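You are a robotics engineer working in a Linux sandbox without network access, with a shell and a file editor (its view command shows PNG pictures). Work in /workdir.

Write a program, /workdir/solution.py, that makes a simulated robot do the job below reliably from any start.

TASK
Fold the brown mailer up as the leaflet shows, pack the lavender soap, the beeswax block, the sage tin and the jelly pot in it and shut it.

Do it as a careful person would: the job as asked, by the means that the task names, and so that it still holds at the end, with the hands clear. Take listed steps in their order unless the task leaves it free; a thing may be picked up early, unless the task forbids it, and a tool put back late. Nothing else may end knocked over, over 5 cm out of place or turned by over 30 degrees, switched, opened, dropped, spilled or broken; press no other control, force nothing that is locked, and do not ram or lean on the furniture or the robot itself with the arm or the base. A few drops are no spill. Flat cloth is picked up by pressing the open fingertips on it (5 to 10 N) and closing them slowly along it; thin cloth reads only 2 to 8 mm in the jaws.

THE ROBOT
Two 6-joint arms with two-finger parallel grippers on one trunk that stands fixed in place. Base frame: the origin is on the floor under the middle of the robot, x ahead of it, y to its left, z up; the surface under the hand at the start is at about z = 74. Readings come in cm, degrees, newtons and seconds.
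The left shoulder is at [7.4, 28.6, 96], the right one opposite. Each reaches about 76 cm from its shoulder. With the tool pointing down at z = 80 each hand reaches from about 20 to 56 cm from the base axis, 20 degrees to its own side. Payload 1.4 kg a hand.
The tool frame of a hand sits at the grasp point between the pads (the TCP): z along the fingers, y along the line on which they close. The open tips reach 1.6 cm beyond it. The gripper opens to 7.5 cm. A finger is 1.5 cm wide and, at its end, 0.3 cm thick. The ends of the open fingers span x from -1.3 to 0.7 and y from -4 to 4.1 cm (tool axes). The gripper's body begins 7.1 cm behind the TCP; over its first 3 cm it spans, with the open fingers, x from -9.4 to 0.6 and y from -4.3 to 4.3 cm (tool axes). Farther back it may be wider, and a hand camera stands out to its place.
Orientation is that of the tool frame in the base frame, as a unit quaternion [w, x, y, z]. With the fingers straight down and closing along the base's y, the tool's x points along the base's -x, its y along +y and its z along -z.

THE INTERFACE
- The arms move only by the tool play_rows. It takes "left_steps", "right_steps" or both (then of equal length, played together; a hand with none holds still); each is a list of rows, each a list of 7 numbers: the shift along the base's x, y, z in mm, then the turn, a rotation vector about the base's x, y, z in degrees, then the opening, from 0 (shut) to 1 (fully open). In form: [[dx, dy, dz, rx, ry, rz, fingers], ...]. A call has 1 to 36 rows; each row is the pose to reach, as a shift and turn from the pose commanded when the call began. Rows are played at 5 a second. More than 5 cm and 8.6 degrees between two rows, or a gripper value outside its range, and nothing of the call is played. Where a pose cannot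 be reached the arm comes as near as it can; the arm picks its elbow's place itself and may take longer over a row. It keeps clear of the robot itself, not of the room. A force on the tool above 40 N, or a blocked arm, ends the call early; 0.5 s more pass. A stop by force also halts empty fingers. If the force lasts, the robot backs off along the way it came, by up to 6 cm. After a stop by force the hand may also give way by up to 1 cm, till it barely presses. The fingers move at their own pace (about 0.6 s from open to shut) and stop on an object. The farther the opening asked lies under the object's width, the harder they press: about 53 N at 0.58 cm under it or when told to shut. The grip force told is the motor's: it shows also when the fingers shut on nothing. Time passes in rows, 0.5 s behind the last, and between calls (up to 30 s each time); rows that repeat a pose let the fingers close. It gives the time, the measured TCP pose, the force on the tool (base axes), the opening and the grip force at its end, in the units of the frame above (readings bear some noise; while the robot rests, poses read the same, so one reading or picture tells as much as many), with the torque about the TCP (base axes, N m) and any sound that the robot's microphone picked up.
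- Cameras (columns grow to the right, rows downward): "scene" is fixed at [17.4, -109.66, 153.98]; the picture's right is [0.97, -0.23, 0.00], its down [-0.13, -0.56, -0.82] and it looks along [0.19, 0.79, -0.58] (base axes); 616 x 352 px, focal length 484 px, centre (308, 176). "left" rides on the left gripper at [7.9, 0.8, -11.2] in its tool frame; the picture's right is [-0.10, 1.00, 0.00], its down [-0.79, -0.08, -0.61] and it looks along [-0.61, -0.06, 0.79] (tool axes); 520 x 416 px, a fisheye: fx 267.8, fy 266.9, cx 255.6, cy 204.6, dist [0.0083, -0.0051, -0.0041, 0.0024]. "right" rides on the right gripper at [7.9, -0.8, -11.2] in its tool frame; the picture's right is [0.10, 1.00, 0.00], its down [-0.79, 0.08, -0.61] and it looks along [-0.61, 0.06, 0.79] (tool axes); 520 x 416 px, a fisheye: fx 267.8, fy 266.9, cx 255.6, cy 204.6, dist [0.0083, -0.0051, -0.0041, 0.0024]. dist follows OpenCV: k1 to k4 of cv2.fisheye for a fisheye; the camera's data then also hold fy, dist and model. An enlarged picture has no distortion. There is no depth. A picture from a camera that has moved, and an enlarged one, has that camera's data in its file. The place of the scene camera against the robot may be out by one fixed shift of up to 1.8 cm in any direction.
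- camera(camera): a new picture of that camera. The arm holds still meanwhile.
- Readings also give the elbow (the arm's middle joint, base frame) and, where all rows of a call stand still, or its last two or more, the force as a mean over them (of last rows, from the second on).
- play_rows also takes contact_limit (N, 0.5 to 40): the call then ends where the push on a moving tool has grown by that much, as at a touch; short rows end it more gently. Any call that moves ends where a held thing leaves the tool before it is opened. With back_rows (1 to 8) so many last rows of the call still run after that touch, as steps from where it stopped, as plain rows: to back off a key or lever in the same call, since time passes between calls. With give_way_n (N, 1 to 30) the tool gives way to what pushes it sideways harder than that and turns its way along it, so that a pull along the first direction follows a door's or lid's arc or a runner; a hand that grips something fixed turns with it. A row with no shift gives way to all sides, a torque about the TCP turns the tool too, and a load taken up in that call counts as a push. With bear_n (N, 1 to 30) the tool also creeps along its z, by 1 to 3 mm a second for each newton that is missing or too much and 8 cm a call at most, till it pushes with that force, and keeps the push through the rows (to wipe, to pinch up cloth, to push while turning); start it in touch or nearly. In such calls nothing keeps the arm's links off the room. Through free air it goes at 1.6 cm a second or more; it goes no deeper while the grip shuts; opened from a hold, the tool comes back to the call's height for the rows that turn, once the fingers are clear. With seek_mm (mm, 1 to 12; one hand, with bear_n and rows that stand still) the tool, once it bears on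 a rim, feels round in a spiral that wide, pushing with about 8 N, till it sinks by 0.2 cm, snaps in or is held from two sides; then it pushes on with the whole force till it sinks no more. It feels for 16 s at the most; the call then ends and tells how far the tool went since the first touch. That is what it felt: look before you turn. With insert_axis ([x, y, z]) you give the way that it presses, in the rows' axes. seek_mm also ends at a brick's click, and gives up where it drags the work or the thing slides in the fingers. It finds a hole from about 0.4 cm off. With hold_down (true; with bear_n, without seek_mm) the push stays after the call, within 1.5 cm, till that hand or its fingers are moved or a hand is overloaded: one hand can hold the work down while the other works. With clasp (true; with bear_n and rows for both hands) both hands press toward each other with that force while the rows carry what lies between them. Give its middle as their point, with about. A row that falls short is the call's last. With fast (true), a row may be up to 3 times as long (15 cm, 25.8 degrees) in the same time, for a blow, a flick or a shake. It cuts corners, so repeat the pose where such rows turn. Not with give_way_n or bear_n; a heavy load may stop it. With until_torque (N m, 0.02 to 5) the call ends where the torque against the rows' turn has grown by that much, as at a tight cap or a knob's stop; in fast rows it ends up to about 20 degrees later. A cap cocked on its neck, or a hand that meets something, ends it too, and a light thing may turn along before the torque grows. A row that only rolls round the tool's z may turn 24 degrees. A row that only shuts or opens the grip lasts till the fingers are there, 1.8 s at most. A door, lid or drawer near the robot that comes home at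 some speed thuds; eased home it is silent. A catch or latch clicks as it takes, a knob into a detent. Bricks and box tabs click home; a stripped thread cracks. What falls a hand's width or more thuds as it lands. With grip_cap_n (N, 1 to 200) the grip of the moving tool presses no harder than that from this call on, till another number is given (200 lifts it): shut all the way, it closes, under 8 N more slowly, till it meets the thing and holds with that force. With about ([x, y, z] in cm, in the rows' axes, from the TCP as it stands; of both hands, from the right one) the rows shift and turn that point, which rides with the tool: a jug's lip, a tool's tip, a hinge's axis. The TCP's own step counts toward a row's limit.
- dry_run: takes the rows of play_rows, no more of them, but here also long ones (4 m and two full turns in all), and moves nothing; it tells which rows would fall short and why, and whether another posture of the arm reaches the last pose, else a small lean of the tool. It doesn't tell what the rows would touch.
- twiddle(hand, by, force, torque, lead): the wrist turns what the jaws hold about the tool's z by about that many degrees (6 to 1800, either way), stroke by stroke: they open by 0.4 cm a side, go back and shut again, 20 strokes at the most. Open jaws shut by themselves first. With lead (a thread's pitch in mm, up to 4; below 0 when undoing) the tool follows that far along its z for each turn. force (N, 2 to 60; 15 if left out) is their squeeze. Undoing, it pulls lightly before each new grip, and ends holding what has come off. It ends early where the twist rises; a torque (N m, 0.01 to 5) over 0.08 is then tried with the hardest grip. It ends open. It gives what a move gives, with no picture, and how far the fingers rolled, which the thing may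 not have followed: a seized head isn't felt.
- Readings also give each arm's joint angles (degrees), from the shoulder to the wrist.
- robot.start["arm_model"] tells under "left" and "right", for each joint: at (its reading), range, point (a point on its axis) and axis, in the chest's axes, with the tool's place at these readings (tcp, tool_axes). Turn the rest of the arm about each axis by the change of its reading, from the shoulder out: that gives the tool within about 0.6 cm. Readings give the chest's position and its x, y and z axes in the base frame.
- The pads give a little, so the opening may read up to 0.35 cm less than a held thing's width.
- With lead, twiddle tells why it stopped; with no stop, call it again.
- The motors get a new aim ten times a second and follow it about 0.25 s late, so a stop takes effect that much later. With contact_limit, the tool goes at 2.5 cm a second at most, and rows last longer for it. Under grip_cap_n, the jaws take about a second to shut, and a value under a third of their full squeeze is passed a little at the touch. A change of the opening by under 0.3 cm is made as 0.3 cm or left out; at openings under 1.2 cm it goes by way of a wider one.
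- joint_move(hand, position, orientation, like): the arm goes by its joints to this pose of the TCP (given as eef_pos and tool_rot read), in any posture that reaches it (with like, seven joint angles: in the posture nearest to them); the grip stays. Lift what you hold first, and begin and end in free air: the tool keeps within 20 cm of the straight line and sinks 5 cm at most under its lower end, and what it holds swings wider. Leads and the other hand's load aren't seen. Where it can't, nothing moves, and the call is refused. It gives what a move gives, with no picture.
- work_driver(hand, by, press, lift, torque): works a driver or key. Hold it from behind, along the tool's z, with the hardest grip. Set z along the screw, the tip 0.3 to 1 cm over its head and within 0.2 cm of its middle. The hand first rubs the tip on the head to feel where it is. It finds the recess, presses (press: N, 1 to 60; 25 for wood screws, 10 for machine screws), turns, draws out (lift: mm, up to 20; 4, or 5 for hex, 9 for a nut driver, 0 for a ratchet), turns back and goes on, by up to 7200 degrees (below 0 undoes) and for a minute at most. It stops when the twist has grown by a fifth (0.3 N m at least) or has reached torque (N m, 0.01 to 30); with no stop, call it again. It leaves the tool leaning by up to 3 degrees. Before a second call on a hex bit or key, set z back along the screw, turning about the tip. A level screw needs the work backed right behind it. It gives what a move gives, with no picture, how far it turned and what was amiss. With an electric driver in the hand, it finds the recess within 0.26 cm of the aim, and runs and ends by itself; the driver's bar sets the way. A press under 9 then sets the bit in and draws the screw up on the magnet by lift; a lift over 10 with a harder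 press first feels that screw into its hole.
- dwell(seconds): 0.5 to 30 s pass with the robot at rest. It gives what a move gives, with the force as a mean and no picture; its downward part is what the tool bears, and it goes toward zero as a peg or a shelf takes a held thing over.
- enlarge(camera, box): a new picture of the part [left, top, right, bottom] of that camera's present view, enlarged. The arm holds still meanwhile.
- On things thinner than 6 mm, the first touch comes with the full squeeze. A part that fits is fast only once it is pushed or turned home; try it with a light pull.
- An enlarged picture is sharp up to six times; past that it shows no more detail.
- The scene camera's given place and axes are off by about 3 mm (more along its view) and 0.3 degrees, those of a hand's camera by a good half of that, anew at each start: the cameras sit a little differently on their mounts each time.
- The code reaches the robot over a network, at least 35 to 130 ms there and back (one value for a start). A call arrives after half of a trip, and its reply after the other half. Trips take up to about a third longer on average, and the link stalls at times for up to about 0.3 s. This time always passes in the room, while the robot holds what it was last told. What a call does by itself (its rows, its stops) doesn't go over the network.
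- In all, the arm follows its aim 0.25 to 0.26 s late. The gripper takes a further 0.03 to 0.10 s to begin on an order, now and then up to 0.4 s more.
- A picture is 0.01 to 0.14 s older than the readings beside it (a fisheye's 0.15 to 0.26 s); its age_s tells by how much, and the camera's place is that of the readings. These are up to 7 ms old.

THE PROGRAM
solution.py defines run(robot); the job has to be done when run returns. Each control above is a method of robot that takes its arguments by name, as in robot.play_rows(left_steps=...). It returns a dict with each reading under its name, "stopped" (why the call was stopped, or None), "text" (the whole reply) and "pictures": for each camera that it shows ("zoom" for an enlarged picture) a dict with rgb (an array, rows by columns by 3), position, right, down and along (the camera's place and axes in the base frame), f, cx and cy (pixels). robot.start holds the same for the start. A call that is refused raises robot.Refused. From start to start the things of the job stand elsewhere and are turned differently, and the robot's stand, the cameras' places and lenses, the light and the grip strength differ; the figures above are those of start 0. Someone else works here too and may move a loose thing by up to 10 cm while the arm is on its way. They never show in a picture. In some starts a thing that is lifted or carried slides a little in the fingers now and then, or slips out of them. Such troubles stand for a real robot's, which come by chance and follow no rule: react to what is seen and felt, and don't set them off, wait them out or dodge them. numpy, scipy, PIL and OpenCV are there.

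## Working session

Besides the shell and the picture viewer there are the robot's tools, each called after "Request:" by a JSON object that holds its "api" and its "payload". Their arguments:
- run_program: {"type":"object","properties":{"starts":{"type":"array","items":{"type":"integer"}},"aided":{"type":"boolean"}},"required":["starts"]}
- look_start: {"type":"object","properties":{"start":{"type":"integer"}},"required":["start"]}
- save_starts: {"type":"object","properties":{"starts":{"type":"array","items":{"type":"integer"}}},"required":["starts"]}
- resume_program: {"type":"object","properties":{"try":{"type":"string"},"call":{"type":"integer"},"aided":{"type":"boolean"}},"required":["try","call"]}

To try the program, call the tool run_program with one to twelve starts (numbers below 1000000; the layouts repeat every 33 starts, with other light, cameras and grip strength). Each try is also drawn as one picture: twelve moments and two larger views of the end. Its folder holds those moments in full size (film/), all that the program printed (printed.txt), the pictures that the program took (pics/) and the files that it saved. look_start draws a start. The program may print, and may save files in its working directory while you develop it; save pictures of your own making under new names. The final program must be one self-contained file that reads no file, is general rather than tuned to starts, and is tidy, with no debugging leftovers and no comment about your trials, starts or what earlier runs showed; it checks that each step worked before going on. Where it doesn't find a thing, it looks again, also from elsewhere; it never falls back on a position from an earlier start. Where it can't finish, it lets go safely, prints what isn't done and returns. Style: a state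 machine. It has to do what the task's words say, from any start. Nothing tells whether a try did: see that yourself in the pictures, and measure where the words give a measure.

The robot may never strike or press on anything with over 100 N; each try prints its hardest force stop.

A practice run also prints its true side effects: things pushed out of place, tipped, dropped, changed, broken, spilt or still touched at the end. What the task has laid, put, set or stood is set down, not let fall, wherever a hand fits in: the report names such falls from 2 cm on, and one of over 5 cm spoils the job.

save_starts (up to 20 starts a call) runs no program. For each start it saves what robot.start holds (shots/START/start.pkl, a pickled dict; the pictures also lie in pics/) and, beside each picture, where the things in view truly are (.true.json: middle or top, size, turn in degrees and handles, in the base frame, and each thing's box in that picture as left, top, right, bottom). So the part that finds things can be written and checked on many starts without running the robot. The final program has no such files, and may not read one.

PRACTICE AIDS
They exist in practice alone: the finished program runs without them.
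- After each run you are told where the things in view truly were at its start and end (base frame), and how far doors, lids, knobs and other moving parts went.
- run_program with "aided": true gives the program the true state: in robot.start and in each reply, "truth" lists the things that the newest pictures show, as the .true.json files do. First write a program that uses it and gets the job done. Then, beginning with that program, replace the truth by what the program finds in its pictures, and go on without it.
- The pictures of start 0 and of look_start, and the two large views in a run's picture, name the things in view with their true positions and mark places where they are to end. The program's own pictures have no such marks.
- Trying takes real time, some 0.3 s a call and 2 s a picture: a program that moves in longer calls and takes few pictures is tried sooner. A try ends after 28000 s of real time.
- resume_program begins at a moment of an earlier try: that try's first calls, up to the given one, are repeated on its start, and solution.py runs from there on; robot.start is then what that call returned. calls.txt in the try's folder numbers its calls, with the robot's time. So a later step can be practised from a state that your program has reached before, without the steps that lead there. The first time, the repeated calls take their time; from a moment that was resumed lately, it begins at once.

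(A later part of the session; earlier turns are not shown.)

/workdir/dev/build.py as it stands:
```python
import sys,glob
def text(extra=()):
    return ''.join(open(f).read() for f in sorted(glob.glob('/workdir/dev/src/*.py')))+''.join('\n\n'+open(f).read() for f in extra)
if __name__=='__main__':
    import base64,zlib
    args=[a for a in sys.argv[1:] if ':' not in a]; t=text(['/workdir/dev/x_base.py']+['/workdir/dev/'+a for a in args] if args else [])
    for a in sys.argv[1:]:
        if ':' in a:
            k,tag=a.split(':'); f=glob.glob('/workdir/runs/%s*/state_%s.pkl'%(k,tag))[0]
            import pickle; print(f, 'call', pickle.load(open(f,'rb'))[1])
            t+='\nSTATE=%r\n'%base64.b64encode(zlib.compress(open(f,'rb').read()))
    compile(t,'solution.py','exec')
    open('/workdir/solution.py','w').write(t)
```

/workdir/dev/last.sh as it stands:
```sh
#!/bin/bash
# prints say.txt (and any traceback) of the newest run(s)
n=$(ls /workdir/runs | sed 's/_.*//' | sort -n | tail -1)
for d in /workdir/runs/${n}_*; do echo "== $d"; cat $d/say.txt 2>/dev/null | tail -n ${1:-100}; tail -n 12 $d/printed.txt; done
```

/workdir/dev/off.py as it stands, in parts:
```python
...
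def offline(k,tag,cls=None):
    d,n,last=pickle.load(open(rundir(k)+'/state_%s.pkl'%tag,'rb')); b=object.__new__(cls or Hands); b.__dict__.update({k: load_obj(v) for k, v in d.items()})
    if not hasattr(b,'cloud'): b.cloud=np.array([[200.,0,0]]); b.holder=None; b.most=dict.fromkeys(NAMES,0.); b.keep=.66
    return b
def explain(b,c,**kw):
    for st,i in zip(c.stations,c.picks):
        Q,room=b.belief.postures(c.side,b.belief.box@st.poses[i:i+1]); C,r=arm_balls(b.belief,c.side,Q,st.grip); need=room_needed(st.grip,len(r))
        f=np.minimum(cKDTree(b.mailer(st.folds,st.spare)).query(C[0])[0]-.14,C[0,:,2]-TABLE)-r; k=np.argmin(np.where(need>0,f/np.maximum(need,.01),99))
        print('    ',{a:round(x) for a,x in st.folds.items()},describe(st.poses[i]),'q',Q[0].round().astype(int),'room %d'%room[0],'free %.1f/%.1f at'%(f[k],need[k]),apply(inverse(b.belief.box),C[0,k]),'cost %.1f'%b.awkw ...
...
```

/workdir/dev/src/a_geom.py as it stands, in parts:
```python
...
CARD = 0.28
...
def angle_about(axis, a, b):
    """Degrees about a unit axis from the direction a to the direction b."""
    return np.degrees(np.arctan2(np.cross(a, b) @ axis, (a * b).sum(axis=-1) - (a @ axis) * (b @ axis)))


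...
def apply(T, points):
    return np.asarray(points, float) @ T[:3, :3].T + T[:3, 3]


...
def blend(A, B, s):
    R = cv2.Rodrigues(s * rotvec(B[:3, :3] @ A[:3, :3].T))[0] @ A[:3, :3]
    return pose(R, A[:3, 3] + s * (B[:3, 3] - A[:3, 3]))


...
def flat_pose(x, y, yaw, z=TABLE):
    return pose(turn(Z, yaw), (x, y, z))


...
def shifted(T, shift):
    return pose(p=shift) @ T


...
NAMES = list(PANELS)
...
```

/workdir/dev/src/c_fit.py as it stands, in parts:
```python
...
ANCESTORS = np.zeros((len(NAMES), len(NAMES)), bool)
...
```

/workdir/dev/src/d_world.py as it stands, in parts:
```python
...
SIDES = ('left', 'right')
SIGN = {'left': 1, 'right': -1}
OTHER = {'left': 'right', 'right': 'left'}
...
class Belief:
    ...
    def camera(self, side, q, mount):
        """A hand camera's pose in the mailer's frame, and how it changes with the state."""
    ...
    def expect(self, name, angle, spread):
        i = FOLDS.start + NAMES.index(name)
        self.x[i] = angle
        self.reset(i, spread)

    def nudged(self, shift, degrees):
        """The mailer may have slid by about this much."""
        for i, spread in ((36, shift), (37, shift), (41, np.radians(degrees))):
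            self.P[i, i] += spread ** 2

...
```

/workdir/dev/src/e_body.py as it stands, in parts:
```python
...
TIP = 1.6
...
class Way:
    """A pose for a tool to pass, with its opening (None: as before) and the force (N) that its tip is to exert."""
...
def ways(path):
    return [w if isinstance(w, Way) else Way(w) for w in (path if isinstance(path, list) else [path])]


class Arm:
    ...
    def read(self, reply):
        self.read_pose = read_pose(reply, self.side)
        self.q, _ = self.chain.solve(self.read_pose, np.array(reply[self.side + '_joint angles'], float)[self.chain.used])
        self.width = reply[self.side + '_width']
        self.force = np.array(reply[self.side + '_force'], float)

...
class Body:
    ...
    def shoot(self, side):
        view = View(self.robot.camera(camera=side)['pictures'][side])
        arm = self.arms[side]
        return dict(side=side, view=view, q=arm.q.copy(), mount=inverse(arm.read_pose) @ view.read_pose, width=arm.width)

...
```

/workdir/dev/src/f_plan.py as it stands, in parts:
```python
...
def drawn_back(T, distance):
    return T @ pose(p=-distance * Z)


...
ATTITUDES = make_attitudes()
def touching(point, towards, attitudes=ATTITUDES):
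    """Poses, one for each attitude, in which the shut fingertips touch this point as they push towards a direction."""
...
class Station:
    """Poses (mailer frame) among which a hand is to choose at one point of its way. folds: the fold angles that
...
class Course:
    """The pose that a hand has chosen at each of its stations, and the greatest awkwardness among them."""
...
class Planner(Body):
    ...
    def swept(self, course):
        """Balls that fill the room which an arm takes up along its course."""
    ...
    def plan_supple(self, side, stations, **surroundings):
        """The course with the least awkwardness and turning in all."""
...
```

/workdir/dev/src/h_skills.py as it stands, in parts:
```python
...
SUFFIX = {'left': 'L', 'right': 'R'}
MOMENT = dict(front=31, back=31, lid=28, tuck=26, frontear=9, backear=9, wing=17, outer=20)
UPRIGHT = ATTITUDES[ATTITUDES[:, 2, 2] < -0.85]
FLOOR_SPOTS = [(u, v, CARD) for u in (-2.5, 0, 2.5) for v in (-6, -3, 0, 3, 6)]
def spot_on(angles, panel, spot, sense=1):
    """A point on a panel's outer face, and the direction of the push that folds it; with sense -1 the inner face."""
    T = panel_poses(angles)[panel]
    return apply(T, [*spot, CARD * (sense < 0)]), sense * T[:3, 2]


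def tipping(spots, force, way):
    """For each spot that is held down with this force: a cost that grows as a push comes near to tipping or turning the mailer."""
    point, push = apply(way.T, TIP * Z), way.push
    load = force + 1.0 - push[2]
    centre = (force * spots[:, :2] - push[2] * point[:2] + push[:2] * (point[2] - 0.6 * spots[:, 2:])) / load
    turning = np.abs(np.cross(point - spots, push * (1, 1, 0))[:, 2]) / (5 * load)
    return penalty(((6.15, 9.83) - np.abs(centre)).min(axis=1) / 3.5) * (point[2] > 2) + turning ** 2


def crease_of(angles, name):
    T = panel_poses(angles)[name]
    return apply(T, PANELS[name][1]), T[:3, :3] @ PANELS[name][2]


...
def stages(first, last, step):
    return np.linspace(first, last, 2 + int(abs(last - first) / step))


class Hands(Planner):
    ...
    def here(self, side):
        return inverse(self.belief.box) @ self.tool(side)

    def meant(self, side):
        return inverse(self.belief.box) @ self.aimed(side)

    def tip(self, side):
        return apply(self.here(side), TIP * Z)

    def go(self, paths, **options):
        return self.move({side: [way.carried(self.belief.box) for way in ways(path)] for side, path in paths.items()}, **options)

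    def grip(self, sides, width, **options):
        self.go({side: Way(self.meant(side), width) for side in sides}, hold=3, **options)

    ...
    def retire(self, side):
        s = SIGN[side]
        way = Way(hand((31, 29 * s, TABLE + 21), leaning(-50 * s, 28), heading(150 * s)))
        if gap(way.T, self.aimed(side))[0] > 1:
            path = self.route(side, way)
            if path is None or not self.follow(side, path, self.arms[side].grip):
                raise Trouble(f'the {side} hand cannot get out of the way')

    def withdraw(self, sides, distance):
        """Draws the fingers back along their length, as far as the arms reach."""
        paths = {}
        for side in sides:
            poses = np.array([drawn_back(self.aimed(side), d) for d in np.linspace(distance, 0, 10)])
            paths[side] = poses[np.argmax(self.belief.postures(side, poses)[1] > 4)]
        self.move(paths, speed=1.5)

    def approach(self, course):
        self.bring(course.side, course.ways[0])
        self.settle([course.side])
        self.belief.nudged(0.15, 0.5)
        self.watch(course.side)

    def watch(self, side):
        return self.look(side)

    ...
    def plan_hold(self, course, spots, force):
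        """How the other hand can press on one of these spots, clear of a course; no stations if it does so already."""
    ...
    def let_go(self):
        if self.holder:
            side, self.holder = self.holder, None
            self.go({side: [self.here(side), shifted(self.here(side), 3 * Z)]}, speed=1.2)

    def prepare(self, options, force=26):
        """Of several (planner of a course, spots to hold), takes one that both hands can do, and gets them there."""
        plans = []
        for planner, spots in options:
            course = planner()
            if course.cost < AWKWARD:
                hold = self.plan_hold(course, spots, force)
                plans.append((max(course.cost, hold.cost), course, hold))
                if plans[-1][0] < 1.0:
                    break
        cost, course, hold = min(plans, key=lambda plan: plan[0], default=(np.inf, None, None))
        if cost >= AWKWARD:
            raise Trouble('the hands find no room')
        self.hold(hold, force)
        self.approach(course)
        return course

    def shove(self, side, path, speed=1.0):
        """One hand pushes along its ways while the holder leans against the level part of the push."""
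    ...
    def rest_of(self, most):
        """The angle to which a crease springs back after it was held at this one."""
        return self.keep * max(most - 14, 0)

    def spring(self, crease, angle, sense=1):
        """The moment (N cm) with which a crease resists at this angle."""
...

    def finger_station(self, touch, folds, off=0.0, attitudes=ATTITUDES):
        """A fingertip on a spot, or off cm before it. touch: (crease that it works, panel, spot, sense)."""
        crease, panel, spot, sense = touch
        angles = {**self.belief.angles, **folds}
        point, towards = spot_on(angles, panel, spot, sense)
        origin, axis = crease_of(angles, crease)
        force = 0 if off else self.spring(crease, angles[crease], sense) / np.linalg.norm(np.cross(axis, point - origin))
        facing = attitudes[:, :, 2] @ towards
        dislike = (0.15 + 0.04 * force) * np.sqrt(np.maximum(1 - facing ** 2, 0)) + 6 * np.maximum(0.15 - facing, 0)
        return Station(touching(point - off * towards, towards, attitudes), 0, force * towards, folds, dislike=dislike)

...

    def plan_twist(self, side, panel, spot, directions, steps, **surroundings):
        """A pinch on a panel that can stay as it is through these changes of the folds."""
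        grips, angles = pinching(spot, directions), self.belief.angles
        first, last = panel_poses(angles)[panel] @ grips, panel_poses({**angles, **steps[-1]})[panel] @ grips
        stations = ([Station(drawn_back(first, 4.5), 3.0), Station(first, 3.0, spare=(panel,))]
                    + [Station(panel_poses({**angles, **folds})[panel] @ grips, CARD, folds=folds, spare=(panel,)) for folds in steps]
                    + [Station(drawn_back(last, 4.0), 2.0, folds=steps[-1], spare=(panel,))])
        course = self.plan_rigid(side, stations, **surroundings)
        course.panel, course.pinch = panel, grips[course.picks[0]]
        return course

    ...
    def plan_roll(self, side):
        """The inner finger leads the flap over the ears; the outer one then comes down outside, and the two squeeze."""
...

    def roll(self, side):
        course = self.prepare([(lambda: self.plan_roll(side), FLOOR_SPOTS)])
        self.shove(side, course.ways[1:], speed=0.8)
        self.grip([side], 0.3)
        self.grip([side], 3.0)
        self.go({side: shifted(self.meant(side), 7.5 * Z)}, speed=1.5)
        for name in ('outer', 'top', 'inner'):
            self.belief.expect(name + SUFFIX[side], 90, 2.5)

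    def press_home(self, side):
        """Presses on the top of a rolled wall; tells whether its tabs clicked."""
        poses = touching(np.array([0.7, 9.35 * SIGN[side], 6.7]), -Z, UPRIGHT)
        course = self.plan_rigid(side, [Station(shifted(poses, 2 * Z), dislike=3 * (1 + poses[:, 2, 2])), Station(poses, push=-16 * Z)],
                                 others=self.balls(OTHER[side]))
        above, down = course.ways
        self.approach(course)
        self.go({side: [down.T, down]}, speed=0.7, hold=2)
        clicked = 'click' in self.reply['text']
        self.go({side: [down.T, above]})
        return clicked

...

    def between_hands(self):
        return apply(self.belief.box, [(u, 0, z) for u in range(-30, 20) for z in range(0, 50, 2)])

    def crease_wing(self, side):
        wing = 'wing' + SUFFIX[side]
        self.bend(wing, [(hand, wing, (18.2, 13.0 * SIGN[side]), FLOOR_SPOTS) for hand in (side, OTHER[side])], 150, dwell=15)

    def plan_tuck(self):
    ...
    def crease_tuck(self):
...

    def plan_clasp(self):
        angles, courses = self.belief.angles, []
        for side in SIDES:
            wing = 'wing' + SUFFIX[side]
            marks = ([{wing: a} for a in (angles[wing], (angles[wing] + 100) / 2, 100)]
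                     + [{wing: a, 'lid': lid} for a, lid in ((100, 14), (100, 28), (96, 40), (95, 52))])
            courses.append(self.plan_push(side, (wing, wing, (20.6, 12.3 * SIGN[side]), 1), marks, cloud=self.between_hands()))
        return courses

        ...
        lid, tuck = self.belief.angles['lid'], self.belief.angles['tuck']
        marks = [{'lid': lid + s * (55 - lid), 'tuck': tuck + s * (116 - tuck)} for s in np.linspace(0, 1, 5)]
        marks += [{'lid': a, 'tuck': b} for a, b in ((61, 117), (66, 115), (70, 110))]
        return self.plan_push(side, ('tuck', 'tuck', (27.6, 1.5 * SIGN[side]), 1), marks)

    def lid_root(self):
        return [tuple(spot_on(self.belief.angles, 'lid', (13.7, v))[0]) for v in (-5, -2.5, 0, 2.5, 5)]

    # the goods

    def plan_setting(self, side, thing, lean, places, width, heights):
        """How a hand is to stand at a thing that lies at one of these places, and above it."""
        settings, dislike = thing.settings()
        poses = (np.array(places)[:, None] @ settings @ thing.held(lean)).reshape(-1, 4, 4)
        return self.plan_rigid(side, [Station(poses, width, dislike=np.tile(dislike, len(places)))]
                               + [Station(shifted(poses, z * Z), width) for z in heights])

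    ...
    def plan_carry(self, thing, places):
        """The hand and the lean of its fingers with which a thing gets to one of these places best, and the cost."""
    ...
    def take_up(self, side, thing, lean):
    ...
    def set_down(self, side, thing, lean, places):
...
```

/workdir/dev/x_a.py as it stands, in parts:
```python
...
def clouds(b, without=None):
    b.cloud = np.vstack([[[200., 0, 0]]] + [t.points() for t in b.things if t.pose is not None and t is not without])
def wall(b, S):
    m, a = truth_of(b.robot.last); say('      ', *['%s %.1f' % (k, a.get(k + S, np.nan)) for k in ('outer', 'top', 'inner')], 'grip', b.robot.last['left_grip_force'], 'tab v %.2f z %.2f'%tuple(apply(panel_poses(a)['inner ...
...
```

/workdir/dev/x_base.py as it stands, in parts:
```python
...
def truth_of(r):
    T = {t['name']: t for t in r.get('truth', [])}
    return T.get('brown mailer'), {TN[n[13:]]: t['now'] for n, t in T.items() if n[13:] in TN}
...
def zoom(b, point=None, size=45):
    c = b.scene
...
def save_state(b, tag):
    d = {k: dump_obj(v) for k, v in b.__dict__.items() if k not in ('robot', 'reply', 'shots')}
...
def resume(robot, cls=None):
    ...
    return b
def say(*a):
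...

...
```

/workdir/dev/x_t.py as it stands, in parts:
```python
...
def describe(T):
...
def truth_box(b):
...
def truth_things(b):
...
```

```bash
cd /workdir/dev
python3 - <<'EOF'
s=open('src/h_skills.py').read()
s=s.replace('''def tipping(spots''','''def lever(angles, crease, point, towards):
    origin, axis = crease_of(angles, crease)
    return np.cross(point - origin, towards) @ axis


def tipping(spots''')
a=s.index('    def finger_station(self'); b=s.index('    def plan_twist(self')
s=s[:a]+'''    def loaded(self, touch, folds):
        """Fold angles and force as a touch (panel, spot, sense) holds the first of these folds; the other creases give."""
        angles, crease = {**self.belief.angles, **folds}, next(iter(folds))
        point, towards = spot_on(angles, *touch)
        force = self.spring(crease, angles[crease], touch[2]) / abs(lever(angles, crease, point, towards))
        locked = min(angles['innerL'], angles['innerR']) > 75
        for name in np.array(NAMES)[ANCESTORS[NAMES.index(touch[0])]]:
            if name not in folds:
                stiffness = 13 if locked and name == 'back' else MOMENT[name.rstrip('LR')] / 11
                angles[name] += np.clip(force * lever(angles, name, point, towards) / stiffness, -11, 11)
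        return angles, force

    def finger_station(self, touch, folds, off=0.0, attitudes=ATTITUDES):
        """A fingertip on a spot, or off cm before it."""
        angles, force = ({**self.belief.angles, **folds}, 0) if off else self.loaded(touch, folds)
        point, towards = spot_on(angles, *touch)
        facing = attitudes[:, :, 2] @ towards
        dislike = (0.15 + 0.04 * force) * np.sqrt(np.maximum(1 - facing ** 2, 0)) + 6 * np.maximum(0.15 - facing, 0)
        return Station(touching(point - off * towards, towards, attitudes), 0, force * towards, angles, dislike=dislike)

    def plan_push(self, side, touch, marks, off=1.2, **surroundings):
        """A fingertip's course through these folds."""
        before = self.finger_station(touch, marks[0], off)
        stations = [Station(drawn_back(before.poses, 4.0), folds=marks[0]), before] + [self.finger_station(touch, folds) for folds in marks]
        course = self.plan_supple(side, stations, **surroundings)
        course.touch, course.marks = touch, marks
        return course

    def push_way(self, course, k, folds=None, off=0.0):
        """The way at mark k of a push (k need not be whole), by what is known now."""
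        i = min(int(k), len(course.marks) - 2)
        attitude = blend(course.ways[i + 2].T, course.ways[i + 3].T, k - i)[None, :3, :3]
        return self.finger_station(course.touch, folds or course.marks[k], off, attitude).way(0)

    def reached(self, course, folds):
        """The angle to which the fingertip, as it reads, has pushed the first of these folds."""
        angles, crease = self.loaded(course.touch, folds)[0], next(iter(folds))
        point, towards = spot_on(angles, *course.touch)
        origin, axis = crease_of(angles, crease)
        contact = self.tip(course.side) + np.abs(towards @ self.here(course.side)[:3, :2]) @ (0.6, 0.3) * towards
        return folds[crease] + angle_about(axis, point - origin, contact - origin)

    def bend(self, crease, touches, to, dwell=0, off=1.2):
        """Pushes a crease round to an angle with a fingertip. touches: (hand, panel, spot on it, spots to hold)."""
        first = self.belief.angles[crease]
        angles, sense = stages(first, to, 24), np.sign(to - first)
        course = self.prepare([(partial(self.plan_push, side, (panel, spot, sense), [{crease: a} for a in angles], off), holds)
                               for side, panel, spot, holds in touches])
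        side = course.side

        def way(angle, off=0.0):
            return self.push_way(course, np.interp(sense * angle, sense * angles, range(len(angles))), {crease: angle}, off)

        self.go({side: way(first, off)}, speed=1.2)
        self.shove(side, [way(a) for a in stages(first, to, 12)])
        aim = to
        for _ in range(3):
            got = self.reached(course, {crease: to})
            if sense * (to - got) < 3:
                break
            aim += np.clip(1.2 * (to - got), -12, 12)
            self.shove(side, [way(aim)])
        if dwell:
            self.robot.dwell(seconds=dwell)
        if sense > 0:
            self.most[crease] = max(self.most[crease], got - 2 - (0 if dwell else 0.12 * got))
            rest = min(self.rest_of(self.most[crease]), got)
        else:
            rest = got + 0.45 * max(first - 16 - got, 0)
            self.most[crease] = min(self.most[crease], 14 + (rest + 16) / self.keep)
        self.shove(side, [way(a) for a in stages(to, rest - 3 * sense, 12)[1:]] + [way(rest - 3 * sense, off)], speed=1.2)
        self.withdraw([side], 4.5)
        self.belief.expect(crease, rest, 7)
        self.belief.nudged(0.3, 1)
        self.watch(side)

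'''+s[b:]
a=s.index('    def roll(self'); b=s.index('    def press_home(self')
s=s[:a]+'''    def roll(self, side):
        """Rolls a side wall over the ears, squeezes it and drags its tabs down; tells whether they clicked."""
        course = self.prepare([(lambda: self.plan_roll(side), FLOOR_SPOTS)])
        self.shove(side, course.ways[1:], speed=0.8)
        self.grip([side], 0)
        clicked = 'click' in self.reply['text']
        for push in (0, 12, 18, 24):
            if not clicked:
                self.go({side: Way(course.ways[-1].T, 0, -push * Z)}, speed=0.8, hold=5, grip_cap_n=9)
                clicked = 'click' in self.reply['text']
        self.go({side: course.ways[-1].T})
        self.grip([side], 3.0)
        self.go({side: shifted(self.meant(side), 7.5 * Z)}, speed=1.5, grip_cap_n=200)
        for name in ('outer', 'top', 'inner'):
            self.belief.expect(name + SUFFIX[side], 90, 2.5)
        return clicked

'''+s[b:]
s=s.replace("Station(poses, push=-16 * Z)],","Station(poses, push=-19 * Z)],")
a=s.index('    def between_hands(self'); b=s.index('    def crease_wing(self')
s=s[:a]+s[b:]
a=s.index('    def plan_clasp(self'); b=s.index('    # the goods')
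s=s[:a]+'''    def plan_shut(self, side):
        """One fingertip on the tuck flap, which leads it in; a fingertip of the other hand on the lid."""
        s, angles = SIGN[side], self.belief.angles
        lowering = [{'lid': a, 'tuck': angles['tuck'] + min(a - angles['lid'], 10)} for a in np.linspace(angles['lid'], 50, 4)]
        tucking = [{'tuck': b, 'lid': a} for a, b in ((50, 75), (50, 90), (52, 105), (55, 120), (62, 120), (68, 118), (72, 114))]
        leader = self.plan_push(side, ('tuck', (27.8, 2.0 * s), 1), lowering + tucking)
        marks = [{'lid': mark['lid'], 'tuck': mark['tuck']} for mark in lowering[-1:] + tucking]
        later = Course(side, leader.stations[5:], leader.picks[5:], leader.cost)
        presser = self.plan_push(OTHER[side], ('lid', (17.0, -4.5 * s), 1), marks + [{'lid': a, 'tuck': 100} for a in (82, 91)], others=self.swept(later))
        return leader, presser

    def shut(self):
        leader, presser = min((self.plan_shut(side) for side in SIDES), key=lambda pair: max(course.cost for course in pair))
        self.approach(leader)
        self.go({leader.side: self.push_way(leader, 0, off=1.2)}, speed=1.2)
        self.go({leader.side: [self.push_way(leader, k) for k in range(4)]}, speed=0.8)
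        for name, angle in leader.marks[3].items():
            self.belief.expect(name, angle, 5)
        self.holder = leader.side
        self.approach(presser)
        self.holder = None
        self.go({presser.side: self.push_way(presser, 0, off=0.2)}, speed=0.8)

        def both(k):
            lead, press = self.push_way(leader, k + 3), self.push_way(presser, k)
            angles = {**self.belief.angles, **presser.marks[k]}
            share = lever(angles, 'lid', apply(lead.T, TIP * Z), lead.push) / MOMENT['lid']
            press.push *= max(1 - share, 0.2)
            return {leader.side: lead, presser.side: press}

        for k in range(1, 8):
            self.go(both(k), speed=0.6)
        self.go({leader.side: self.push_way(leader, 10, off=2.5)}, speed=0.8)
        self.withdraw([leader.side], 4)
        for k in (8, 9):
            press = self.push_way(presser, k)
            press.push *= 2.2
            self.go({presser.side: press}, speed=0.5)
        self.robot.dwell(seconds=15)
        self.go({presser.side: [self.push_way(presser, 9, off=0.01), self.push_way(presser, 9, off=3)]}, speed=0.6)

'''+s[b:]
open('src/h_skills.py','w').write(s)
EOF
cat > o3.py <<'EOF'
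from off import *
b=offline(60,'d'); b.belief.box=flat_pose(43.5,0,0); b.most.update(tuck=82)
for n in NAMES: b.belief.expect(n,0 if n=='lid' else 46 if n=='tuck' else 89,.2)
for side in SIDES:
    A,B=b.plan_shut(side)
    if side=='left':
        for c in A,B:
            for w,st in zip(c.ways,c.stations): print(round(st.folds['lid']),round(st.folds['tuck']),describe(w.T),apply(w.T,TIP*Z),w.push)
b.belief.expect('tuck',0,.2); b.plan_tuck()
EOF
python3 o3.py | cut -c1-150
```

```text
   plan plan_push<plan_shut<<m l 0.2 1s (29 0 c180) (70 0 c180) [ 3.4  2.  25.6]
   plan plan_push<plan_shut<<m r 0.3 4s (-3 39 c-179) (-3 39 c-179) [ 4.2 -7.1 13.9]
0 46 (29 0 c180) [ 3.4  2.  25.6] [0. 0. 0.]
0 46 (29 0 c180) [ 5.4  2.  22.1] [-0.  0. -0.]
0 46 (29 0 c180) [ 4.6  2.  21.3] [-0.  0. -0.]
17 56 (29 0 c180) [-0.9  2.  19.2] [-0.8  0.  -2.7]
33 56 (29 0 c180) [-4.2  2.  16.7] [ 0.   0.  -2.8]
50 56 (29 0 c180) [-6.6  2.  13.2] [ 0.8  0.  -2.7]
50 75 (40 0 c180) [-6.   2.  12.2] [ 3.6  0.  -5. ]
50 90 (50 0 c180) [-5.   2.  11.9] [ 5.7  0.  -5.1]
52 105 (59 0 c180) [-4.   2.  11.5] [ 6.8  0.  -3.5]
55 120 (70 0 c180) [-3.1  2.  10.9] [ 7.5  0.  -1.5]
62 120 (70 0 c180) [-3.6  2.   9.7] [ 7.6  0.  -0.6]
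68 118 (70 0 c180) [-4.1  2.   8.6] [7.6 0.  0. ]
72 114 (70 0 c180) [-4.5  2.   7.7] [7.6 0.  0.1]
50 56 (-3 39 c-179) [ 4.2 -7.1 13.9] [0. 0. 0.]
50 56 (-3 39 c-179) [ 4.  -4.5 10.8] [-0.  0. -0.]
50 56 (-3 39 c-179) [ 2.5 -4.5  9.7] [-3.7  0.  -4.9]
50 75 (-3 39 c-179) [ 2.5 -4.5  9.7] [-3.7  0.  -4.9]
50 90 (-3 39 c-179) [ 2.5 -4.5  9.7] [-3.7  0.  -4.9]
52 105 (-3 39 c-179) [ 2.4 -4.5  9.5] [-3.5  0.  -5. ]
55 120 (-3 39 c-179) [ 2.3 -4.5  9.3] [-3.3  0.  -5.2]
62 120 (-3 39 c-179) [ 2.  -4.5  8.9] [-2.6  0.  -5.5]
68 118 (-3 39 c-179) [ 1.8 -4.5  8.4] [-2.1  0.  -5.8]
72 114 (-3 39 c-179) [ 1.6 -4.5  8.1] [-1.7  0.  -5.9]
82 100 (-3 39 c-179) [ 1.5 -4.5  7.3] [-0.7  0.  -6.1]
91 100 (-3 39 c-179) [ 1.4 -4.5  6.6] [ 0.2  0.  -6.1]
   plan plan_push<plan_shut<<m r 0.2 1s (29 0 c180) (70 0 c180) [ 3.4 -2.  25.6]
   plan plan_push<plan_shut<<m l 0.3 4s (-5 -29 c161) (-5 -29 c161) [ 4.3  6.5 14.2]
   plan plan_twist<<genexpr><p l 0.9 0s (-1 -40 c90) (49 -52 c57) [ 6.6  6.9 23.8]
   plan plan_twist<<genexpr><p r 0.8 0s (-1 40 c-90) (49 52 c-57) [ 6.6 -6.9 23.8]
```

```bash
cd /workdir/dev; python3 - <<'EOF'
s=open('x_a.py').read()
s=s[:s.index('def wall(')]+'''def pack(b):
    b.let_go()
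    for t, (u, v) in zip(b.things, ((2.7, 5.1), (-1.9, 5.1), (.4, -5.3), (.4, -.2))):
        b.robot.camera(camera='scene'); truth_things(b); clouds(b, t); P = [flat_pose(u, v, 0, CARD)]
        cost, side, lean = b.plan_carry(t, P); say(t.name, cost, side, lean)
        b.take_up(side, t, lean); b.set_down(side, t, lean, P); b.shoot(side)
    clouds(b)
def run(robot):
    b = resume(robot, Hands); truth_box(b)
    say('clicked', b.roll('left')); say('clicked', b.press_home('left')); truth_box(b)
    save_state(b, 'a')
    for w in SIDES[::-1]: b.crease_wing(w); truth_box(b); zoom(b)
    save_state(b, 'b')
    pack(b); truth_box(b)
    save_state(b, 'c')
    b.crease_tuck(); zoom(b); truth_box(b)
    save_state(b, 'd')
    b.shut(); zoom(b)
    for w in SIDES: b.retire(w)
    b.robot.dwell(seconds=10); zoom(b); say(truth_of(b.robot.last))
'''
open('x_a.py','w').write(s)
EOF
python3 build.py x_t.py x_a.py 060:a
```

```text
/workdir/runs/060_start15/state_a.pkl call 440
```

Request:
{"api": "resume_program", "payload": {"try": "060_start15", "call": 440, "aided": true}}

```text
start 15: the program crashed; ended at 940 s after 27 calls; force stops 0; side effects: gift box is still touched; picture: runs/063_start15/film.png
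truly, at the start (base frame, cm): brown mailer middle [34.4, 0.3, 74.1], turned -90.0 degrees; lavender soap middle [55.4, -23.8, 75.2], turned -66.0 degrees; brown mailer inside top [34.8, 0.3, 74.3], turned -90.0 degrees; beeswax block middle [42.8, 37.0, 75.0], turned -31.0 degrees; sage tin middle [64.9, 20.8, 75.2], turned 13.0 degrees; jelly pot middle [63.5, -21.9, 75.9], turned -15.0 degrees; brown mailer left outer wall middle [34.3, 13.3, 74.1], turned to 0.0 degrees (shut 90.0, open 0.0); brown mailer right outer wall middle [34.5, -12.7, 74.1], turned to 0.0 degrees (shut 90.0, open 0.0); brown mailer left wall top middle [34.3, 16.8, 74.1], turned to 0.0 degrees (shut 90.0, open 0.0); brown mailer left front ear middle [25.2, 12.5, 74.1], turned to -0.0 degrees (shut 90.0, open 0.0); brown mailer right wall top middle [34.5, -16.1, 74.1], turned to 0.0 degrees (shut 90.0, open 0.0); brown mailer right front ear middle [25.3, -12.0, 74.1], turned to -0.0 degrees (shut 90.0, open 0.0); brown mailer left inner wall middle [34.3, 20.3, 74.1], turned to 0.0 degrees (shut 90.0, open 0.0); brown mailer right inner wall middle [34.6, -19.6, 74.1], turned to 0.0 degrees (shut 90.0, open 0.0); brown mailer right back ear middle [43.7, -11.8, 74.1], turned to 0.0 degrees (shut 90.0, open 0.0); brown mailer front wall middle [25.1, 0.3, 74.1], turned to 0.0 degrees (shut 90.0, open 0.0)
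truly, at the end (base frame, cm): brown mailer middle [44.3, 0.2, 74.1], turned -84.0 degrees; lavender soap middle [55.4, -23.8, 75.2], turned -66.0 degrees; brown mailer inside top [44.7, 0.2, 74.3], turned -84.0 degrees; beeswax block middle [42.8, 37.0, 75.0], turned -31.0 degrees; sage tin middle [64.9, 20.8, 75.2], turned 13.0 degrees; jelly pot middle [64.5, -22.3, 75.9], turned -22.0 degrees; brown mailer left wall top middle [43.3, 9.6, 80.5], turned to 86.6 degrees (shut 90.0, open 0.0); brown mailer front wall middle [38.2, -0.5, 77.3], turned to 89.4 degrees (shut 90.0, open 0.0); brown mailer left inner wall middle [43.4, 9.3, 77.4], turned to 92.8 degrees (shut 90.0, open 0.0); brown mailer left outer wall middle [43.3, 10.0, 77.3], turned to 89.6 degrees (shut 90.0, open 0.0); brown mailer left front ear middle [39.9, 9.3, 77.2], turned to 89.5 degrees (shut 90.0, open 0.0); brown mailer left lid wing middle [49.8, 11.8, 86.5], turned to -5.8 degrees (shut 90.0, open 0.0); brown mailer right inner wall middle [45.3, -8.9, 77.4], turned to 93.5 degrees (shut 90.0, open 0.0); brown mailer back wall middle [50.5, 0.8, 77.3], turned to 89.3 degrees (shut 90.0, open 0.0); brown mailer right outer wall middle [45.3, -9.6, 77.3], turned to 89.6 degrees (shut 90.0, open 0.0); brown mailer right wall top middle [45.3, -9.3, 80.5], turned to 85.8 degrees (shut 90.0, open 0.0)
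truly, parts that move: brown mailer left outer wall turns from 90 (shut) to 0 (open) degrees: 0 at the start, 0 to 90.4 on the way, 89.6 at the end; brown mailer right outer wall turns from 90 (shut) to 0 (open) degrees: 0 at the start, 0 to 89.6 on the way, 89.6 at the end; brown mailer left wall top turns from 90 (shut) to 0 (open) degrees: 0 at the start, 0 to 92.1 on the way, 86.6 at the end; brown mailer left front ear turns from 90 (shut) to 0 (open) degrees: -0 at the start, -0 to 94.7 on the way, 89.5 at the end; brown mailer right wall top turns from 90 (shut) to 0 (open) degrees: 0 at the start, 0 to 85.9 on the way, 85.8 at the end; brown mailer right front ear turns from 90 (shut) to 0 (open) degrees: -0 at the start, -0 to 89.5 on the way, 89.5 at the end; brown mailer left inner wall turns from 90 (shut) to 0 (open) degrees: 0 at the start, 0 to 106.7 on the way, 92.8 at the end; brown mailer right inner wall turns from 90 (shut) to 0 (open) degrees: 0 at the start, 0 to 93.5 on the way, 93.5 at the end
Traceback (most recent call last):
  File "solution.py", line 1762, in run
    for w in SIDES[::-1]: b.crease_wing(w); truth_box(b); zoom(b)
                          ~~~~~~~~~~~~~^^^
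  File "solution.py", line 1506, in crease_wing
    self.bend(wing, [(hand, wing, (18.2, 13.0 * SIGN[side]), FLOOR_SPOTS) for hand in (side, OTHER[side])], 150, dwell=15)
    ~~~~~~~~~^^^^^^^^^^^^^^^^^^^^^^^^^^^^^^^^^^^^^^^^^^^^^^^^^^^^^^^^^^^^^^^^^^^^^^^^^^^^^^^^^^^^^^^^^^^^^^^^^^^^^^^^^^^^^
  File "solution.py", line 1400, in bend
    course = self.prepare([(partial(self.plan_push, side, (panel, spot, sense), [{crease: a} for a in angles], off), holds)
  File "solution.py", line 1325, in prepare
    raise Trouble('the hands find no room')
<run_path>.Trouble: the hands find no room
```

```bash
cd /workdir/dev; ./last.sh 200 | cut -c1-180 | grep -v "take_up\|set_down\|let_go\|hold<"
```

```text
== /workdir/runs/063_start15
   plan plan_roll<roll l 0.0 0s (28 -35 c-165) (28 0 c180) [-1.5 23.3  6.7]
#442 TRAVEL left True lid -2 frontearL 95
#443 TRAVEL right True outerL 39
   #444 look r 0.72 [44.4  0.2] 6.1 
   #451 look l 0.74 [44.4  0.1] 6.3 
#453 roll<run l[-1.7 8.9 2.8] lag[0.2 0.5 -0.8] F[-2 1 9] w1.5 | frontearL 92 innerL 96 outerL 90 topL 74
#454 grip<roll<run l[-1.8 9.2 2.8] lag[0.2 0.2 -0.8] F[-3 1 8] w0.8 | frontearL 90 innerL 107 backearL 90
#455 roll<run<<module> l[-1.7 9.2 2.8] lag[0.2 0.1 -0.7] F[-3 0 6] w0.9 | 
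#456 roll<run<<module> l[-2. 9.1 2.5] lag[0.5 0.2 -0.4] F[0 -1 12] w0.9 | innerL 101 topL 79
#457 roll<run<<module> l[-2.3 9.2 2.1] lag[0.8 0.1 0.1] F[1 -2 17] w0.9 | back 89 heard: click, click
#458 roll<run<<module> l[-1.7 9.2 2.5] lag[0.2 0.1 -0.4] F[-4 1 8] w0.9 | 
#459 grip<roll<run l[-1.4 8.9 2.6] lag[-0.1 0.4 -0.5] F[-2 0 1] w3.0 | innerL 99
#460 roll<run<<module> l[-1.2 8.9 9.5] lag[-0.3 0.4 0.2] F[0 1 -1] w3.0 | 
clicked True
   plan press_home<run<<module l 0.2 0s (17 -10 c-120) (17 -10 c-120) [0.7 9.3 8.8]
   #465 look l 0.77 [44.3  0.1] 6.1 
#466 press_home<run<<module l[-0.1 9.6 5.8] lag[0.9 -0.3 1.1] F[1 0 16] w0.0 | topL 86 innerL 93
#467 press_home<run<<module l[0.6 9.1 7.7] lag[0.1 0.2 1.2] F[0 -1 -1] w0.0 | 
clicked False
STATE a at call 467
   plan plan_push<bend<crease_ r 0.8 1s (14 59 c115) (-5 59 c106) [  7.3 -16.5  14.2]
   plan plan_push<bend<crease_ l 6.0 1s (-36 -69 c128) (59 19 c100) [ 8.9 -9.4 13.6]
  File "solution.py", line 1762, in run
    for w in SIDES[::-1]: b.crease_wing(w); truth_box(b); zoom(b)
                          ~~~~~~~~~~~~~^^^
  File "solution.py", line 1506, in crease_wing
    self.bend(wing, [(hand, wing, (18.2, 13.0 * SIGN[side]), FLOOR_SPOTS) for hand in (side, OTHER[side])], 150, dwell=15)
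    ~~~~~~~~~^^^^^^^^^^^^^^^^^^^^^^^^^^^^^^^^^^^^^^^^^^^^^^^^^^^^^^^^^^^^^^^^^^^^^^^^^^^^^^^^^^^^^^^^^^^^^^^^^^^^^^^^^^^^^
  File "solution.py", line 1400, in bend
    course = self.prepare([(partial(self.plan_push, side, (panel, spot, sense), [{crease: a} for a in angles], off), holds)
                           for side, panel, spot, holds in touches])
  File "solution.py", line 1325, in prepare
    raise Trouble('the hands find no room')
<run_path>.Trouble: the hands find no room
```

```bash
cd /workdir/dev; grep plan_hold ../runs/063*/say.txt; cat > o3.py <<'EOF'
from off import *
b=offline(63,'a'); b.holder=None
def show(c):
    S=np.array(FLOOR_SPOTS); print(np.max([tipping(S,26,w) for w in c.ways],axis=0).reshape(3,5))
    for w in c.ways: print('   ',describe(w.T),apply(w.T,TIP*Z),w.push)
    print(np.array([b.plan_hold(c,[s],26).cost for s in FLOOR_SPOTS]).reshape(3,5))
import off
A=stages(2,150,24); c=b.plan_push('right',('wingR',(18.2,-13),1),[{'wingR':a} for a in A]); say=lambda *a:0; show(c)
c=b.plan_roll('left'); S=np.array(FLOOR_SPOTS); print(np.max([tipping(S,26,w) for w in c.ways],axis=0).reshape(3,5))
EOF
python3 o3.py | cut -c1-150
```

```text
   plan plan_hold<roll<run r 2.7 2s (16 26 c176) (16 26 c176) [-2.5  0.   0.6]
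   plan plan_hold<bend<crease_ l 4.0 2s (28 -11 c115) (28 -11 c115) [0.  0.  0.6]
   plan plan_push<<module> r 0.8 1s (14 59 c115) (-5 59 c106) [  7.2 -16.5  14.2]
[[0.6 0.6 0.6 0.7 0.7]
 [0.1 0.1 0.2 0.2 0.6]
 [0.7 0.7 0.7 0.8 0.8]]
    (14 59 c115) [  7.2 -16.5  14.2] [0. 0. 0.]
    (-5 59 c106) [  7.7 -13.1  12.2] [-0.  0. -0.]
    (-5 59 c106) [  6.2 -13.   12.2] [-0.6  0.  -0. ]
    (-5 59 c106) [  3.4 -12.8  11.8] [-3.6  1.6 -0.8]
    (-5 59 c106) [  2.4 -12.2  11.7] [-2.8  2.8 -0.5]
    (-5 59 c106) [  1.8 -11.   11.8] [-1.6  3.6 -0.2]
    (-5 59 c106) [ 1.8 -9.4 12.1] [-0.2  4.  -0. ]
    (-5 59 c106) [ 2.4 -7.9 12.4] [ 1.2  3.8 -0.1]
    (-5 59 c106) [ 3.6 -6.4 12.6] [ 2.5  3.1 -0.3]
    (-5 59 c106) [ 5.1 -5.2 12.5] [ 3.4  2.  -0.6]
   plan plan_hold<show<<module l 8.0 0s (23 -20 c162) (23 -20 c162) [-2.5 -6.   0.6]
   plan plan_hold<show<<module l 99.7 0s (5 -8 c79) (5 -8 c79) [-2.5 -3.   0.4]
   plan plan_hold<show<<module l 6.0 0s (28 -11 c160) (28 -11 c160) [-2.5  0.   0.6]
   plan plan_hold<show<<module l 6.9 0s (10 -17 c78) (10 -17 c78) [-2.5  3.   0.5]
   plan plan_hold<show<<module l 7.6 0s (10 -17 c78) (10 -17 c78) [-2.5  6.   0.5]
   plan plan_hold<show<<module l 9.5 0s (16 -26 c75) (16 -26 c75) [ 0.  -6.   0.6]
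   plan plan_hold<show<<module l 4.9 0s (29 0 c-135) (29 0 c-135) [ 0.  -3.   0.6]
   plan plan_hold<show<<module l 4.0 0s (28 -11 c115) (28 -11 c115) [0.  0.  0.6]
   plan plan_hold<show<<module l 5.0 0s (17 -10 c78) (17 -10 c78) [0.  3.  0.4]
   plan plan_hold<show<<module l 5.2 0s (20 0 c80) (20 0 c80) [0.  6.  0.4]
   plan plan_hold<show<<module l 181.2 0s (28 11 c-115) (28 11 c-115) [ 2.5 -6.   0.6]
   plan plan_hold<show<<module l 11.6 0s (23 -20 c76) (23 -20 c76) [ 2.5 -3.   0.6]
   plan plan_hold<show<<module l 11.1 0s (28 -11 c96) (28 -11 c96) [2.5 0.  0.6]
   plan plan_hold<show<<module l 7.4 0s (29 0 c98) (29 0 c98) [2.5 3.  0.5]
   plan plan_hold<show<<module l 6.8 0s (29 0 c98) (29 0 c98) [2.5 6.  0.5]
[[  8.   99.7   6.    6.9   7.6]
 [  9.5   4.9   4.    5.    5.2]
 [181.2  11.6  11.1   7.4   6.8]]
   plan plan_roll<<module> l 0.0 0s (34 -35 c-162) (34 0 c180) [-0.5 13.3 14.7]
[[0.2 0.2 0.2 0.2 0.2]
 [0.2 0.  0.  0.  0.2]
 [0.2 0.2 0.2 0.2 0.2]]
```

```bash
cd /workdir/dev; sed -i 's/UPRIGHT = ATTITUDES\[ATTITUDES\[:, 2, 2\] < -0.85\]/UPRIGHT = ATTITUDES[ATTITUDES[:, 2, 2] < -0.7]/; s/def prepare(self, options, force=26)/def prepare(self, options, force=18)/' src/h_skills.py; cat > o3.py <<'EOF'
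from off import *
b=offline(63,'a'); b.holder=None
def show(c):
    print(np.array([b.plan_hold(c,[s],18).cost for s in FLOOR_SPOTS]).reshape(3,5))
    h=b.plan_hold(c,FLOOR_SPOTS,18); explain(b,h)
    h=b.plan_hold(c,[(u,-9.35*SIGN[c.side],6.7) for u in (-3,-1,1)],18); explain(b,h); print(h.cost)
say=lambda *a:0
A=stages(2,150,24); c=b.plan_push('right',('wingR',(18.2,-13),1),[{'wingR':a} for a in A]);  show(c)
b.belief.expect('wingR',90,1)
A=stages(-5,150,24); c=b.plan_push('left',('wingL',(18.2,13),1),[{'wingL':a} for a in A]);  show(c)
EOF
python3 o3.py | cut -c1-150
```

```text
   plan plan_push<<module> r 0.8 1s (14 59 c115) (-5 59 c106) [  7.2 -16.5  14.2]
   plan plan_hold<show<<module l 8.3 0s (23 -20 c162) (23 -20 c162) [-2.5 -6.   0.6]
   plan plan_hold<show<<module l 99.7 0s (5 -8 c79) (5 -8 c79) [-2.5 -3.   0.4]
   plan plan_hold<show<<module l 6.4 0s (28 -11 c160) (28 -11 c160) [-2.5  0.   0.6]
   plan plan_hold<show<<module l 7.3 0s (10 -17 c78) (10 -17 c78) [-2.5  3.   0.5]
   plan plan_hold<show<<module l 8.0 0s (10 -17 c78) (10 -17 c78) [-2.5  6.   0.5]
   plan plan_hold<show<<module l 3.6 0s (35 -23 c-172) (35 -23 c-172) [ 0.  -6.   0.7]
   plan plan_hold<show<<module l 1.9 0s (35 -23 c-172) (35 -23 c-172) [ 0.  -3.   0.7]
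   plan plan_hold<show<<module l 1.7 0s (35 -23 c163) (35 -23 c163) [0.  0.  0.7]
   plan plan_hold<show<<module l 2.8 0s (40 0 c180) (40 0 c180) [0.  3.  0.7]
   plan plan_hold<show<<module l 3.5 0s (35 23 c-163) (35 23 c-163) [0.  6.  0.7]
   plan plan_hold<show<<module l 12.0 0s (40 0 c-132) (40 0 c-132) [ 2.5 -6.   0.7]
   plan plan_hold<show<<module l 6.6 0s (40 0 c-132) (40 0 c-132) [ 2.5 -3.   0.7]
   plan plan_hold<show<<module l 6.2 0s (29 -31 c73) (29 -31 c73) [2.5 0.  0.7]
   plan plan_hold<show<<module l 5.1 0s (35 -23 c113) (35 -23 c113) [2.5 3.  0.7]
   plan plan_hold<show<<module l 6.8 0s (29 0 c98) (29 0 c98) [2.5 6.  0.5]
[[ 8.3 99.7  6.4  7.3  8. ]
 [ 3.6  1.9  1.7  2.8  3.5]
 [12.   6.6  6.2  5.1  6.8]]
   plan plan_hold<show<<module l 1.7 3s (35 -23 c163) (35 -23 c163) [0.  0.  0.7]
     {} (35 -23 c163) q [ 41  37 117 -17  99  23] room 58 free 0.7/1.2 at [-5.1  1.9  8.2] cost 1.7
     {} (35 -23 c163) q [ 41  32 116 -12  99  23] room 59 free 2.3/1.3 at [ 2.6  1.6 14.2] cost 0.0
   plan plan_hold<show<<module l 8.3 1s (10 0 c40) (10 0 c40) [-3.   9.3  6.8]
     {} (10 0 c40) q [ 43  27 110  32  96 -91] room 26 free 5.0/1.3 at [ 0.7 14.4 20.5] cost 8.3
     {} (10 0 c40) q [ 43  23 107  38  96 -91] room 26 free 6.9/1.5 at [-4.5  0.6 28.1] cost 0.0
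8.266181276358148
   plan plan_push<<module> l 0.3 1s (-5 -59 c111) (36 -69 c89) [ 8.5 16.3 14.2]
   plan plan_hold<show<<module r 2.9 0s (10 0 c-99) (10 0 c-99) [-2.5 -6.   0.3]
   plan plan_hold<show<<module r 2.2 0s (10 17 c-98) (10 17 c-98) [-2.5 -3.   0.5]
   plan plan_hold<show<<module r 2.5 0s (5 29 c-77) (5 29 c-77) [-2.5  0.   0.6]
   plan plan_hold<show<<module r 3.4 0s (21 36 c-145) (21 36 c-145) [-2.5  3.   0.7]
   plan plan_hold<show<<module r 5.5 0s (17 10 c138) (17 10 c138) [-2.5  6.   0.4]
   plan plan_hold<show<<module r 3.1 0s (17 10 c-78) (17 10 c-78) [ 0.  -6.   0.4]
   plan plan_hold<show<<module r 2.4 0s (17 10 c-78) (17 10 c-78) [ 0.  -3.   0.4]
   plan plan_hold<show<<module r 1.8 0s (35 23 c-163) (35 23 c-163) [0.  0.  0.7]
   plan plan_hold<show<<module r 2.2 0s (35 23 c172) (35 23 c172) [0.  3.  0.7]
   plan plan_hold<show<<module r 6.6 0s (35 23 c172) (35 23 c172) [0.  6.  0.7]
   plan plan_hold<show<<module r 4.8 0s (29 0 c-98) (29 0 c-98) [ 2.5 -6.   0.5]
   plan plan_hold<show<<module r 3.2 0s (28 11 c-96) (28 11 c-96) [ 2.5 -3.   0.6]
   plan plan_hold<show<<module r 3.2 0s (29 31 c-92) (29 31 c-92) [2.5 0.  0.7]
   plan plan_hold<show<<module r 4.6 0s (28 11 c101) (28 11 c101) [2.5 3.  0.5]
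   plan plan_hold<show<<module r 15.9 0s (28 11 c101) (28 11 c101) [2.5 6.  0.5]
[[ 2.9  2.2  2.5  3.4  5.5]
 [ 3.1  2.4  1.8  2.2  6.6]
 [ 4.8  3.2  3.2  4.6 15.9]]
   plan plan_hold<show<<module r 1.8 3s (35 23 c-163) (35 23 c-163) [0.  0.  0.7]
     {} (35 23 c-163) q [ 38  39 115 -17  90  13] room 60 free 0.7/1.2 at [-5.1 -1.9  8.2] cost 1.6
     {} (35 23 c-163) q [ 38  34 114 -12  90  13] room 60 free 2.3/1.3 at [ 2.6 -1.6 14.2] cost 0.0
   plan plan_hold<show<<module r 8.2 1s (10 17 c101) (10 17 c101) [ 1.  -9.3  6.9]
     {} (10 17 c101) q [ 16  34 104  26  74  93] room 25 free 2.0/1.2 at [  2.6 -12.1  16.1] cost 8.2
     {} (10 17 c101) q [ 16  30 101  32  74  93] room 25 free 0.7/0.4 at [  0.9 -10.1  13. ] cost 0.0
8.203700350220469
```

```bash
cd /workdir/dev; python3 - <<'EOF'
s=open('x_a.py').read()
s=s.replace("""    say('clicked', b.roll('left')); say('clicked', b.press_home('left')); truth_box(b)
    save_state(b, 'a')
""","")
open('x_a.py','w').write(s)
EOF
python3 build.py x_t.py x_a.py 063:a
```

```text
/workdir/runs/063_start15/state_a.pkl call 467
```

Request:
{"api": "resume_program", "payload": {"try": "063_start15", "call": 467, "aided": true}}

```text
start 15: the program crashed; ended at 1083 s after 50 calls; force stops 0; side effects: none; picture: runs/064_start15/film.png
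truly, at the start (base frame, cm): brown mailer middle [34.4, 0.3, 74.1], turned -90.0 degrees; lavender soap middle [55.4, -23.8, 75.2], turned -66.0 degrees; brown mailer inside top [34.8, 0.3, 74.3], turned -90.0 degrees; beeswax block middle [42.8, 37.0, 75.0], turned -31.0 degrees; sage tin middle [64.9, 20.8, 75.2], turned 13.0 degrees; jelly pot middle [63.5, -21.9, 75.9], turned -15.0 degrees; brown mailer left outer wall middle [34.3, 13.3, 74.1], turned to 0.0 degrees (shut 90.0, open 0.0); brown mailer right outer wall middle [34.5, -12.7, 74.1], turned to 0.0 degrees (shut 90.0, open 0.0); brown mailer left wall top middle [34.3, 16.8, 74.1], turned to 0.0 degrees (shut 90.0, open 0.0); brown mailer left front ear middle [25.2, 12.5, 74.1], turned to -0.0 degrees (shut 90.0, open 0.0); brown mailer right wall top middle [34.5, -16.1, 74.1], turned to 0.0 degrees (shut 90.0, open 0.0); brown mailer right front ear middle [25.3, -12.0, 74.1], turned to -0.0 degrees (shut 90.0, open 0.0); brown mailer left inner wall middle [34.3, 20.3, 74.1], turned to 0.0 degrees (shut 90.0, open 0.0); brown mailer right inner wall middle [34.6, -19.6, 74.1], turned to 0.0 degrees (shut 90.0, open 0.0); brown mailer right back ear middle [43.7, -11.8, 74.1], turned to 0.0 degrees (shut 90.0, open 0.0); brown mailer front wall middle [25.1, 0.3, 74.1], turned to 0.0 degrees (shut 90.0, open 0.0)
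truly, at the end (base frame, cm): brown mailer middle [44.1, 0.2, 74.1], turned -84.0 degrees; lavender soap middle [55.4, -23.8, 75.2], turned -66.0 degrees; brown mailer inside top [44.5, 0.2, 74.3], turned -84.0 degrees; beeswax block middle [42.8, 37.0, 75.0], turned -31.0 degrees; sage tin middle [64.9, 20.8, 75.2], turned 13.0 degrees; jelly pot middle [63.8, -20.0, 75.9], turned -32.0 degrees; brown mailer left lid wing middle [49.3, 11.8, 86.5], turned to 2.9 degrees (shut 90.0, open 0.0); brown mailer left wall top middle [43.2, 9.6, 80.5], turned to 86.5 degrees (shut 90.0, open 0.0); brown mailer left outer wall middle [43.1, 10.0, 77.3], turned to 89.6 degrees (shut 90.0, open 0.0); brown mailer left inner wall middle [43.2, 9.3, 77.4], turned to 92.8 degrees (shut 90.0, open 0.0); brown mailer left front ear middle [39.7, 9.3, 77.2], turned to 89.5 degrees (shut 90.0, open 0.0); brown mailer lid middle [50.5, 0.8, 86.4], turned to -1.3 degrees (shut 90.0, open 0.0); brown mailer tuck flap middle [50.9, 0.9, 95.2], turned to -0.2 degrees (shut 90.0, open 0.0); brown mailer right lid wing middle [49.1, -7.7, 86.6], turned to 98.8 degrees (shut 90.0, open 0.0); brown mailer back wall middle [50.3, 0.8, 77.3], turned to 89.2 degrees (shut 90.0, open 0.0); brown mailer right back ear middle [48.5, -8.9, 77.2], turned to 89.5 degrees (shut 90.0, open 0.0)
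truly, parts that move: brown mailer left outer wall turns from 90 (shut) to 0 (open) degrees: 0 at the start, 0 to 90.4 on the way, 89.6 at the end; brown mailer right outer wall turns from 90 (shut) to 0 (open) degrees: 0 at the start, 0 to 89.6 on the way, 89.6 at the end; brown mailer left wall top turns from 90 (shut) to 0 (open) degrees: 0 at the start, 0 to 92.1 on the way, 86.5 at the end; brown mailer left front ear turns from 90 (shut) to 0 (open) degrees: -0 at the start, -0 to 94.7 on the way, 89.5 at the end; brown mailer right wall top turns from 90 (shut) to 0 (open) degrees: 0 at the start, 0 to 85.9 on the way, 85.8 at the end; brown mailer right front ear turns from 90 (shut) to 0 (open) degrees: -0 at the start, -0 to 89.5 on the way, 89.5 at the end; brown mailer left inner wall turns from 90 (shut) to 0 (open) degrees: 0 at the start, 0 to 106.7 on the way, 92.8 at the end; brown mailer right inner wall turns from 90 (shut) to 0 (open) degrees: 0 at the start, 0 to 93.5 on the way, 93.5 at the end
Traceback (most recent call last):
  File "solution.py", line 1762, in run
    pack(b); truth_box(b)
    ~~~~^^^
  File "solution.py", line 1756, in pack
    b.take_up(side, t, lean); b.set_down(side, t, lean, P); b.shoot(side)
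                              ~~~~~~~~~~^^^^^^^^^^^^^^^^^^
  File "solution.py", line 1611, in set_down
    self.bring(side, Way(above.T), load=thing.load(lean))
    ~~~~~~~~~~^^^^^^^^^^^^^^^^^^^^^^^^^^^^^^^^^^^^^^^^^^^
  File "solution.py", line 1246, in bring
    raise Trouble(f'no free way for the {side} hand to {np.round(way.T[:3, 3], 1)}')
<run_path>.Trouble: no free way for the right hand to [45.3  5.2 84.3]
```

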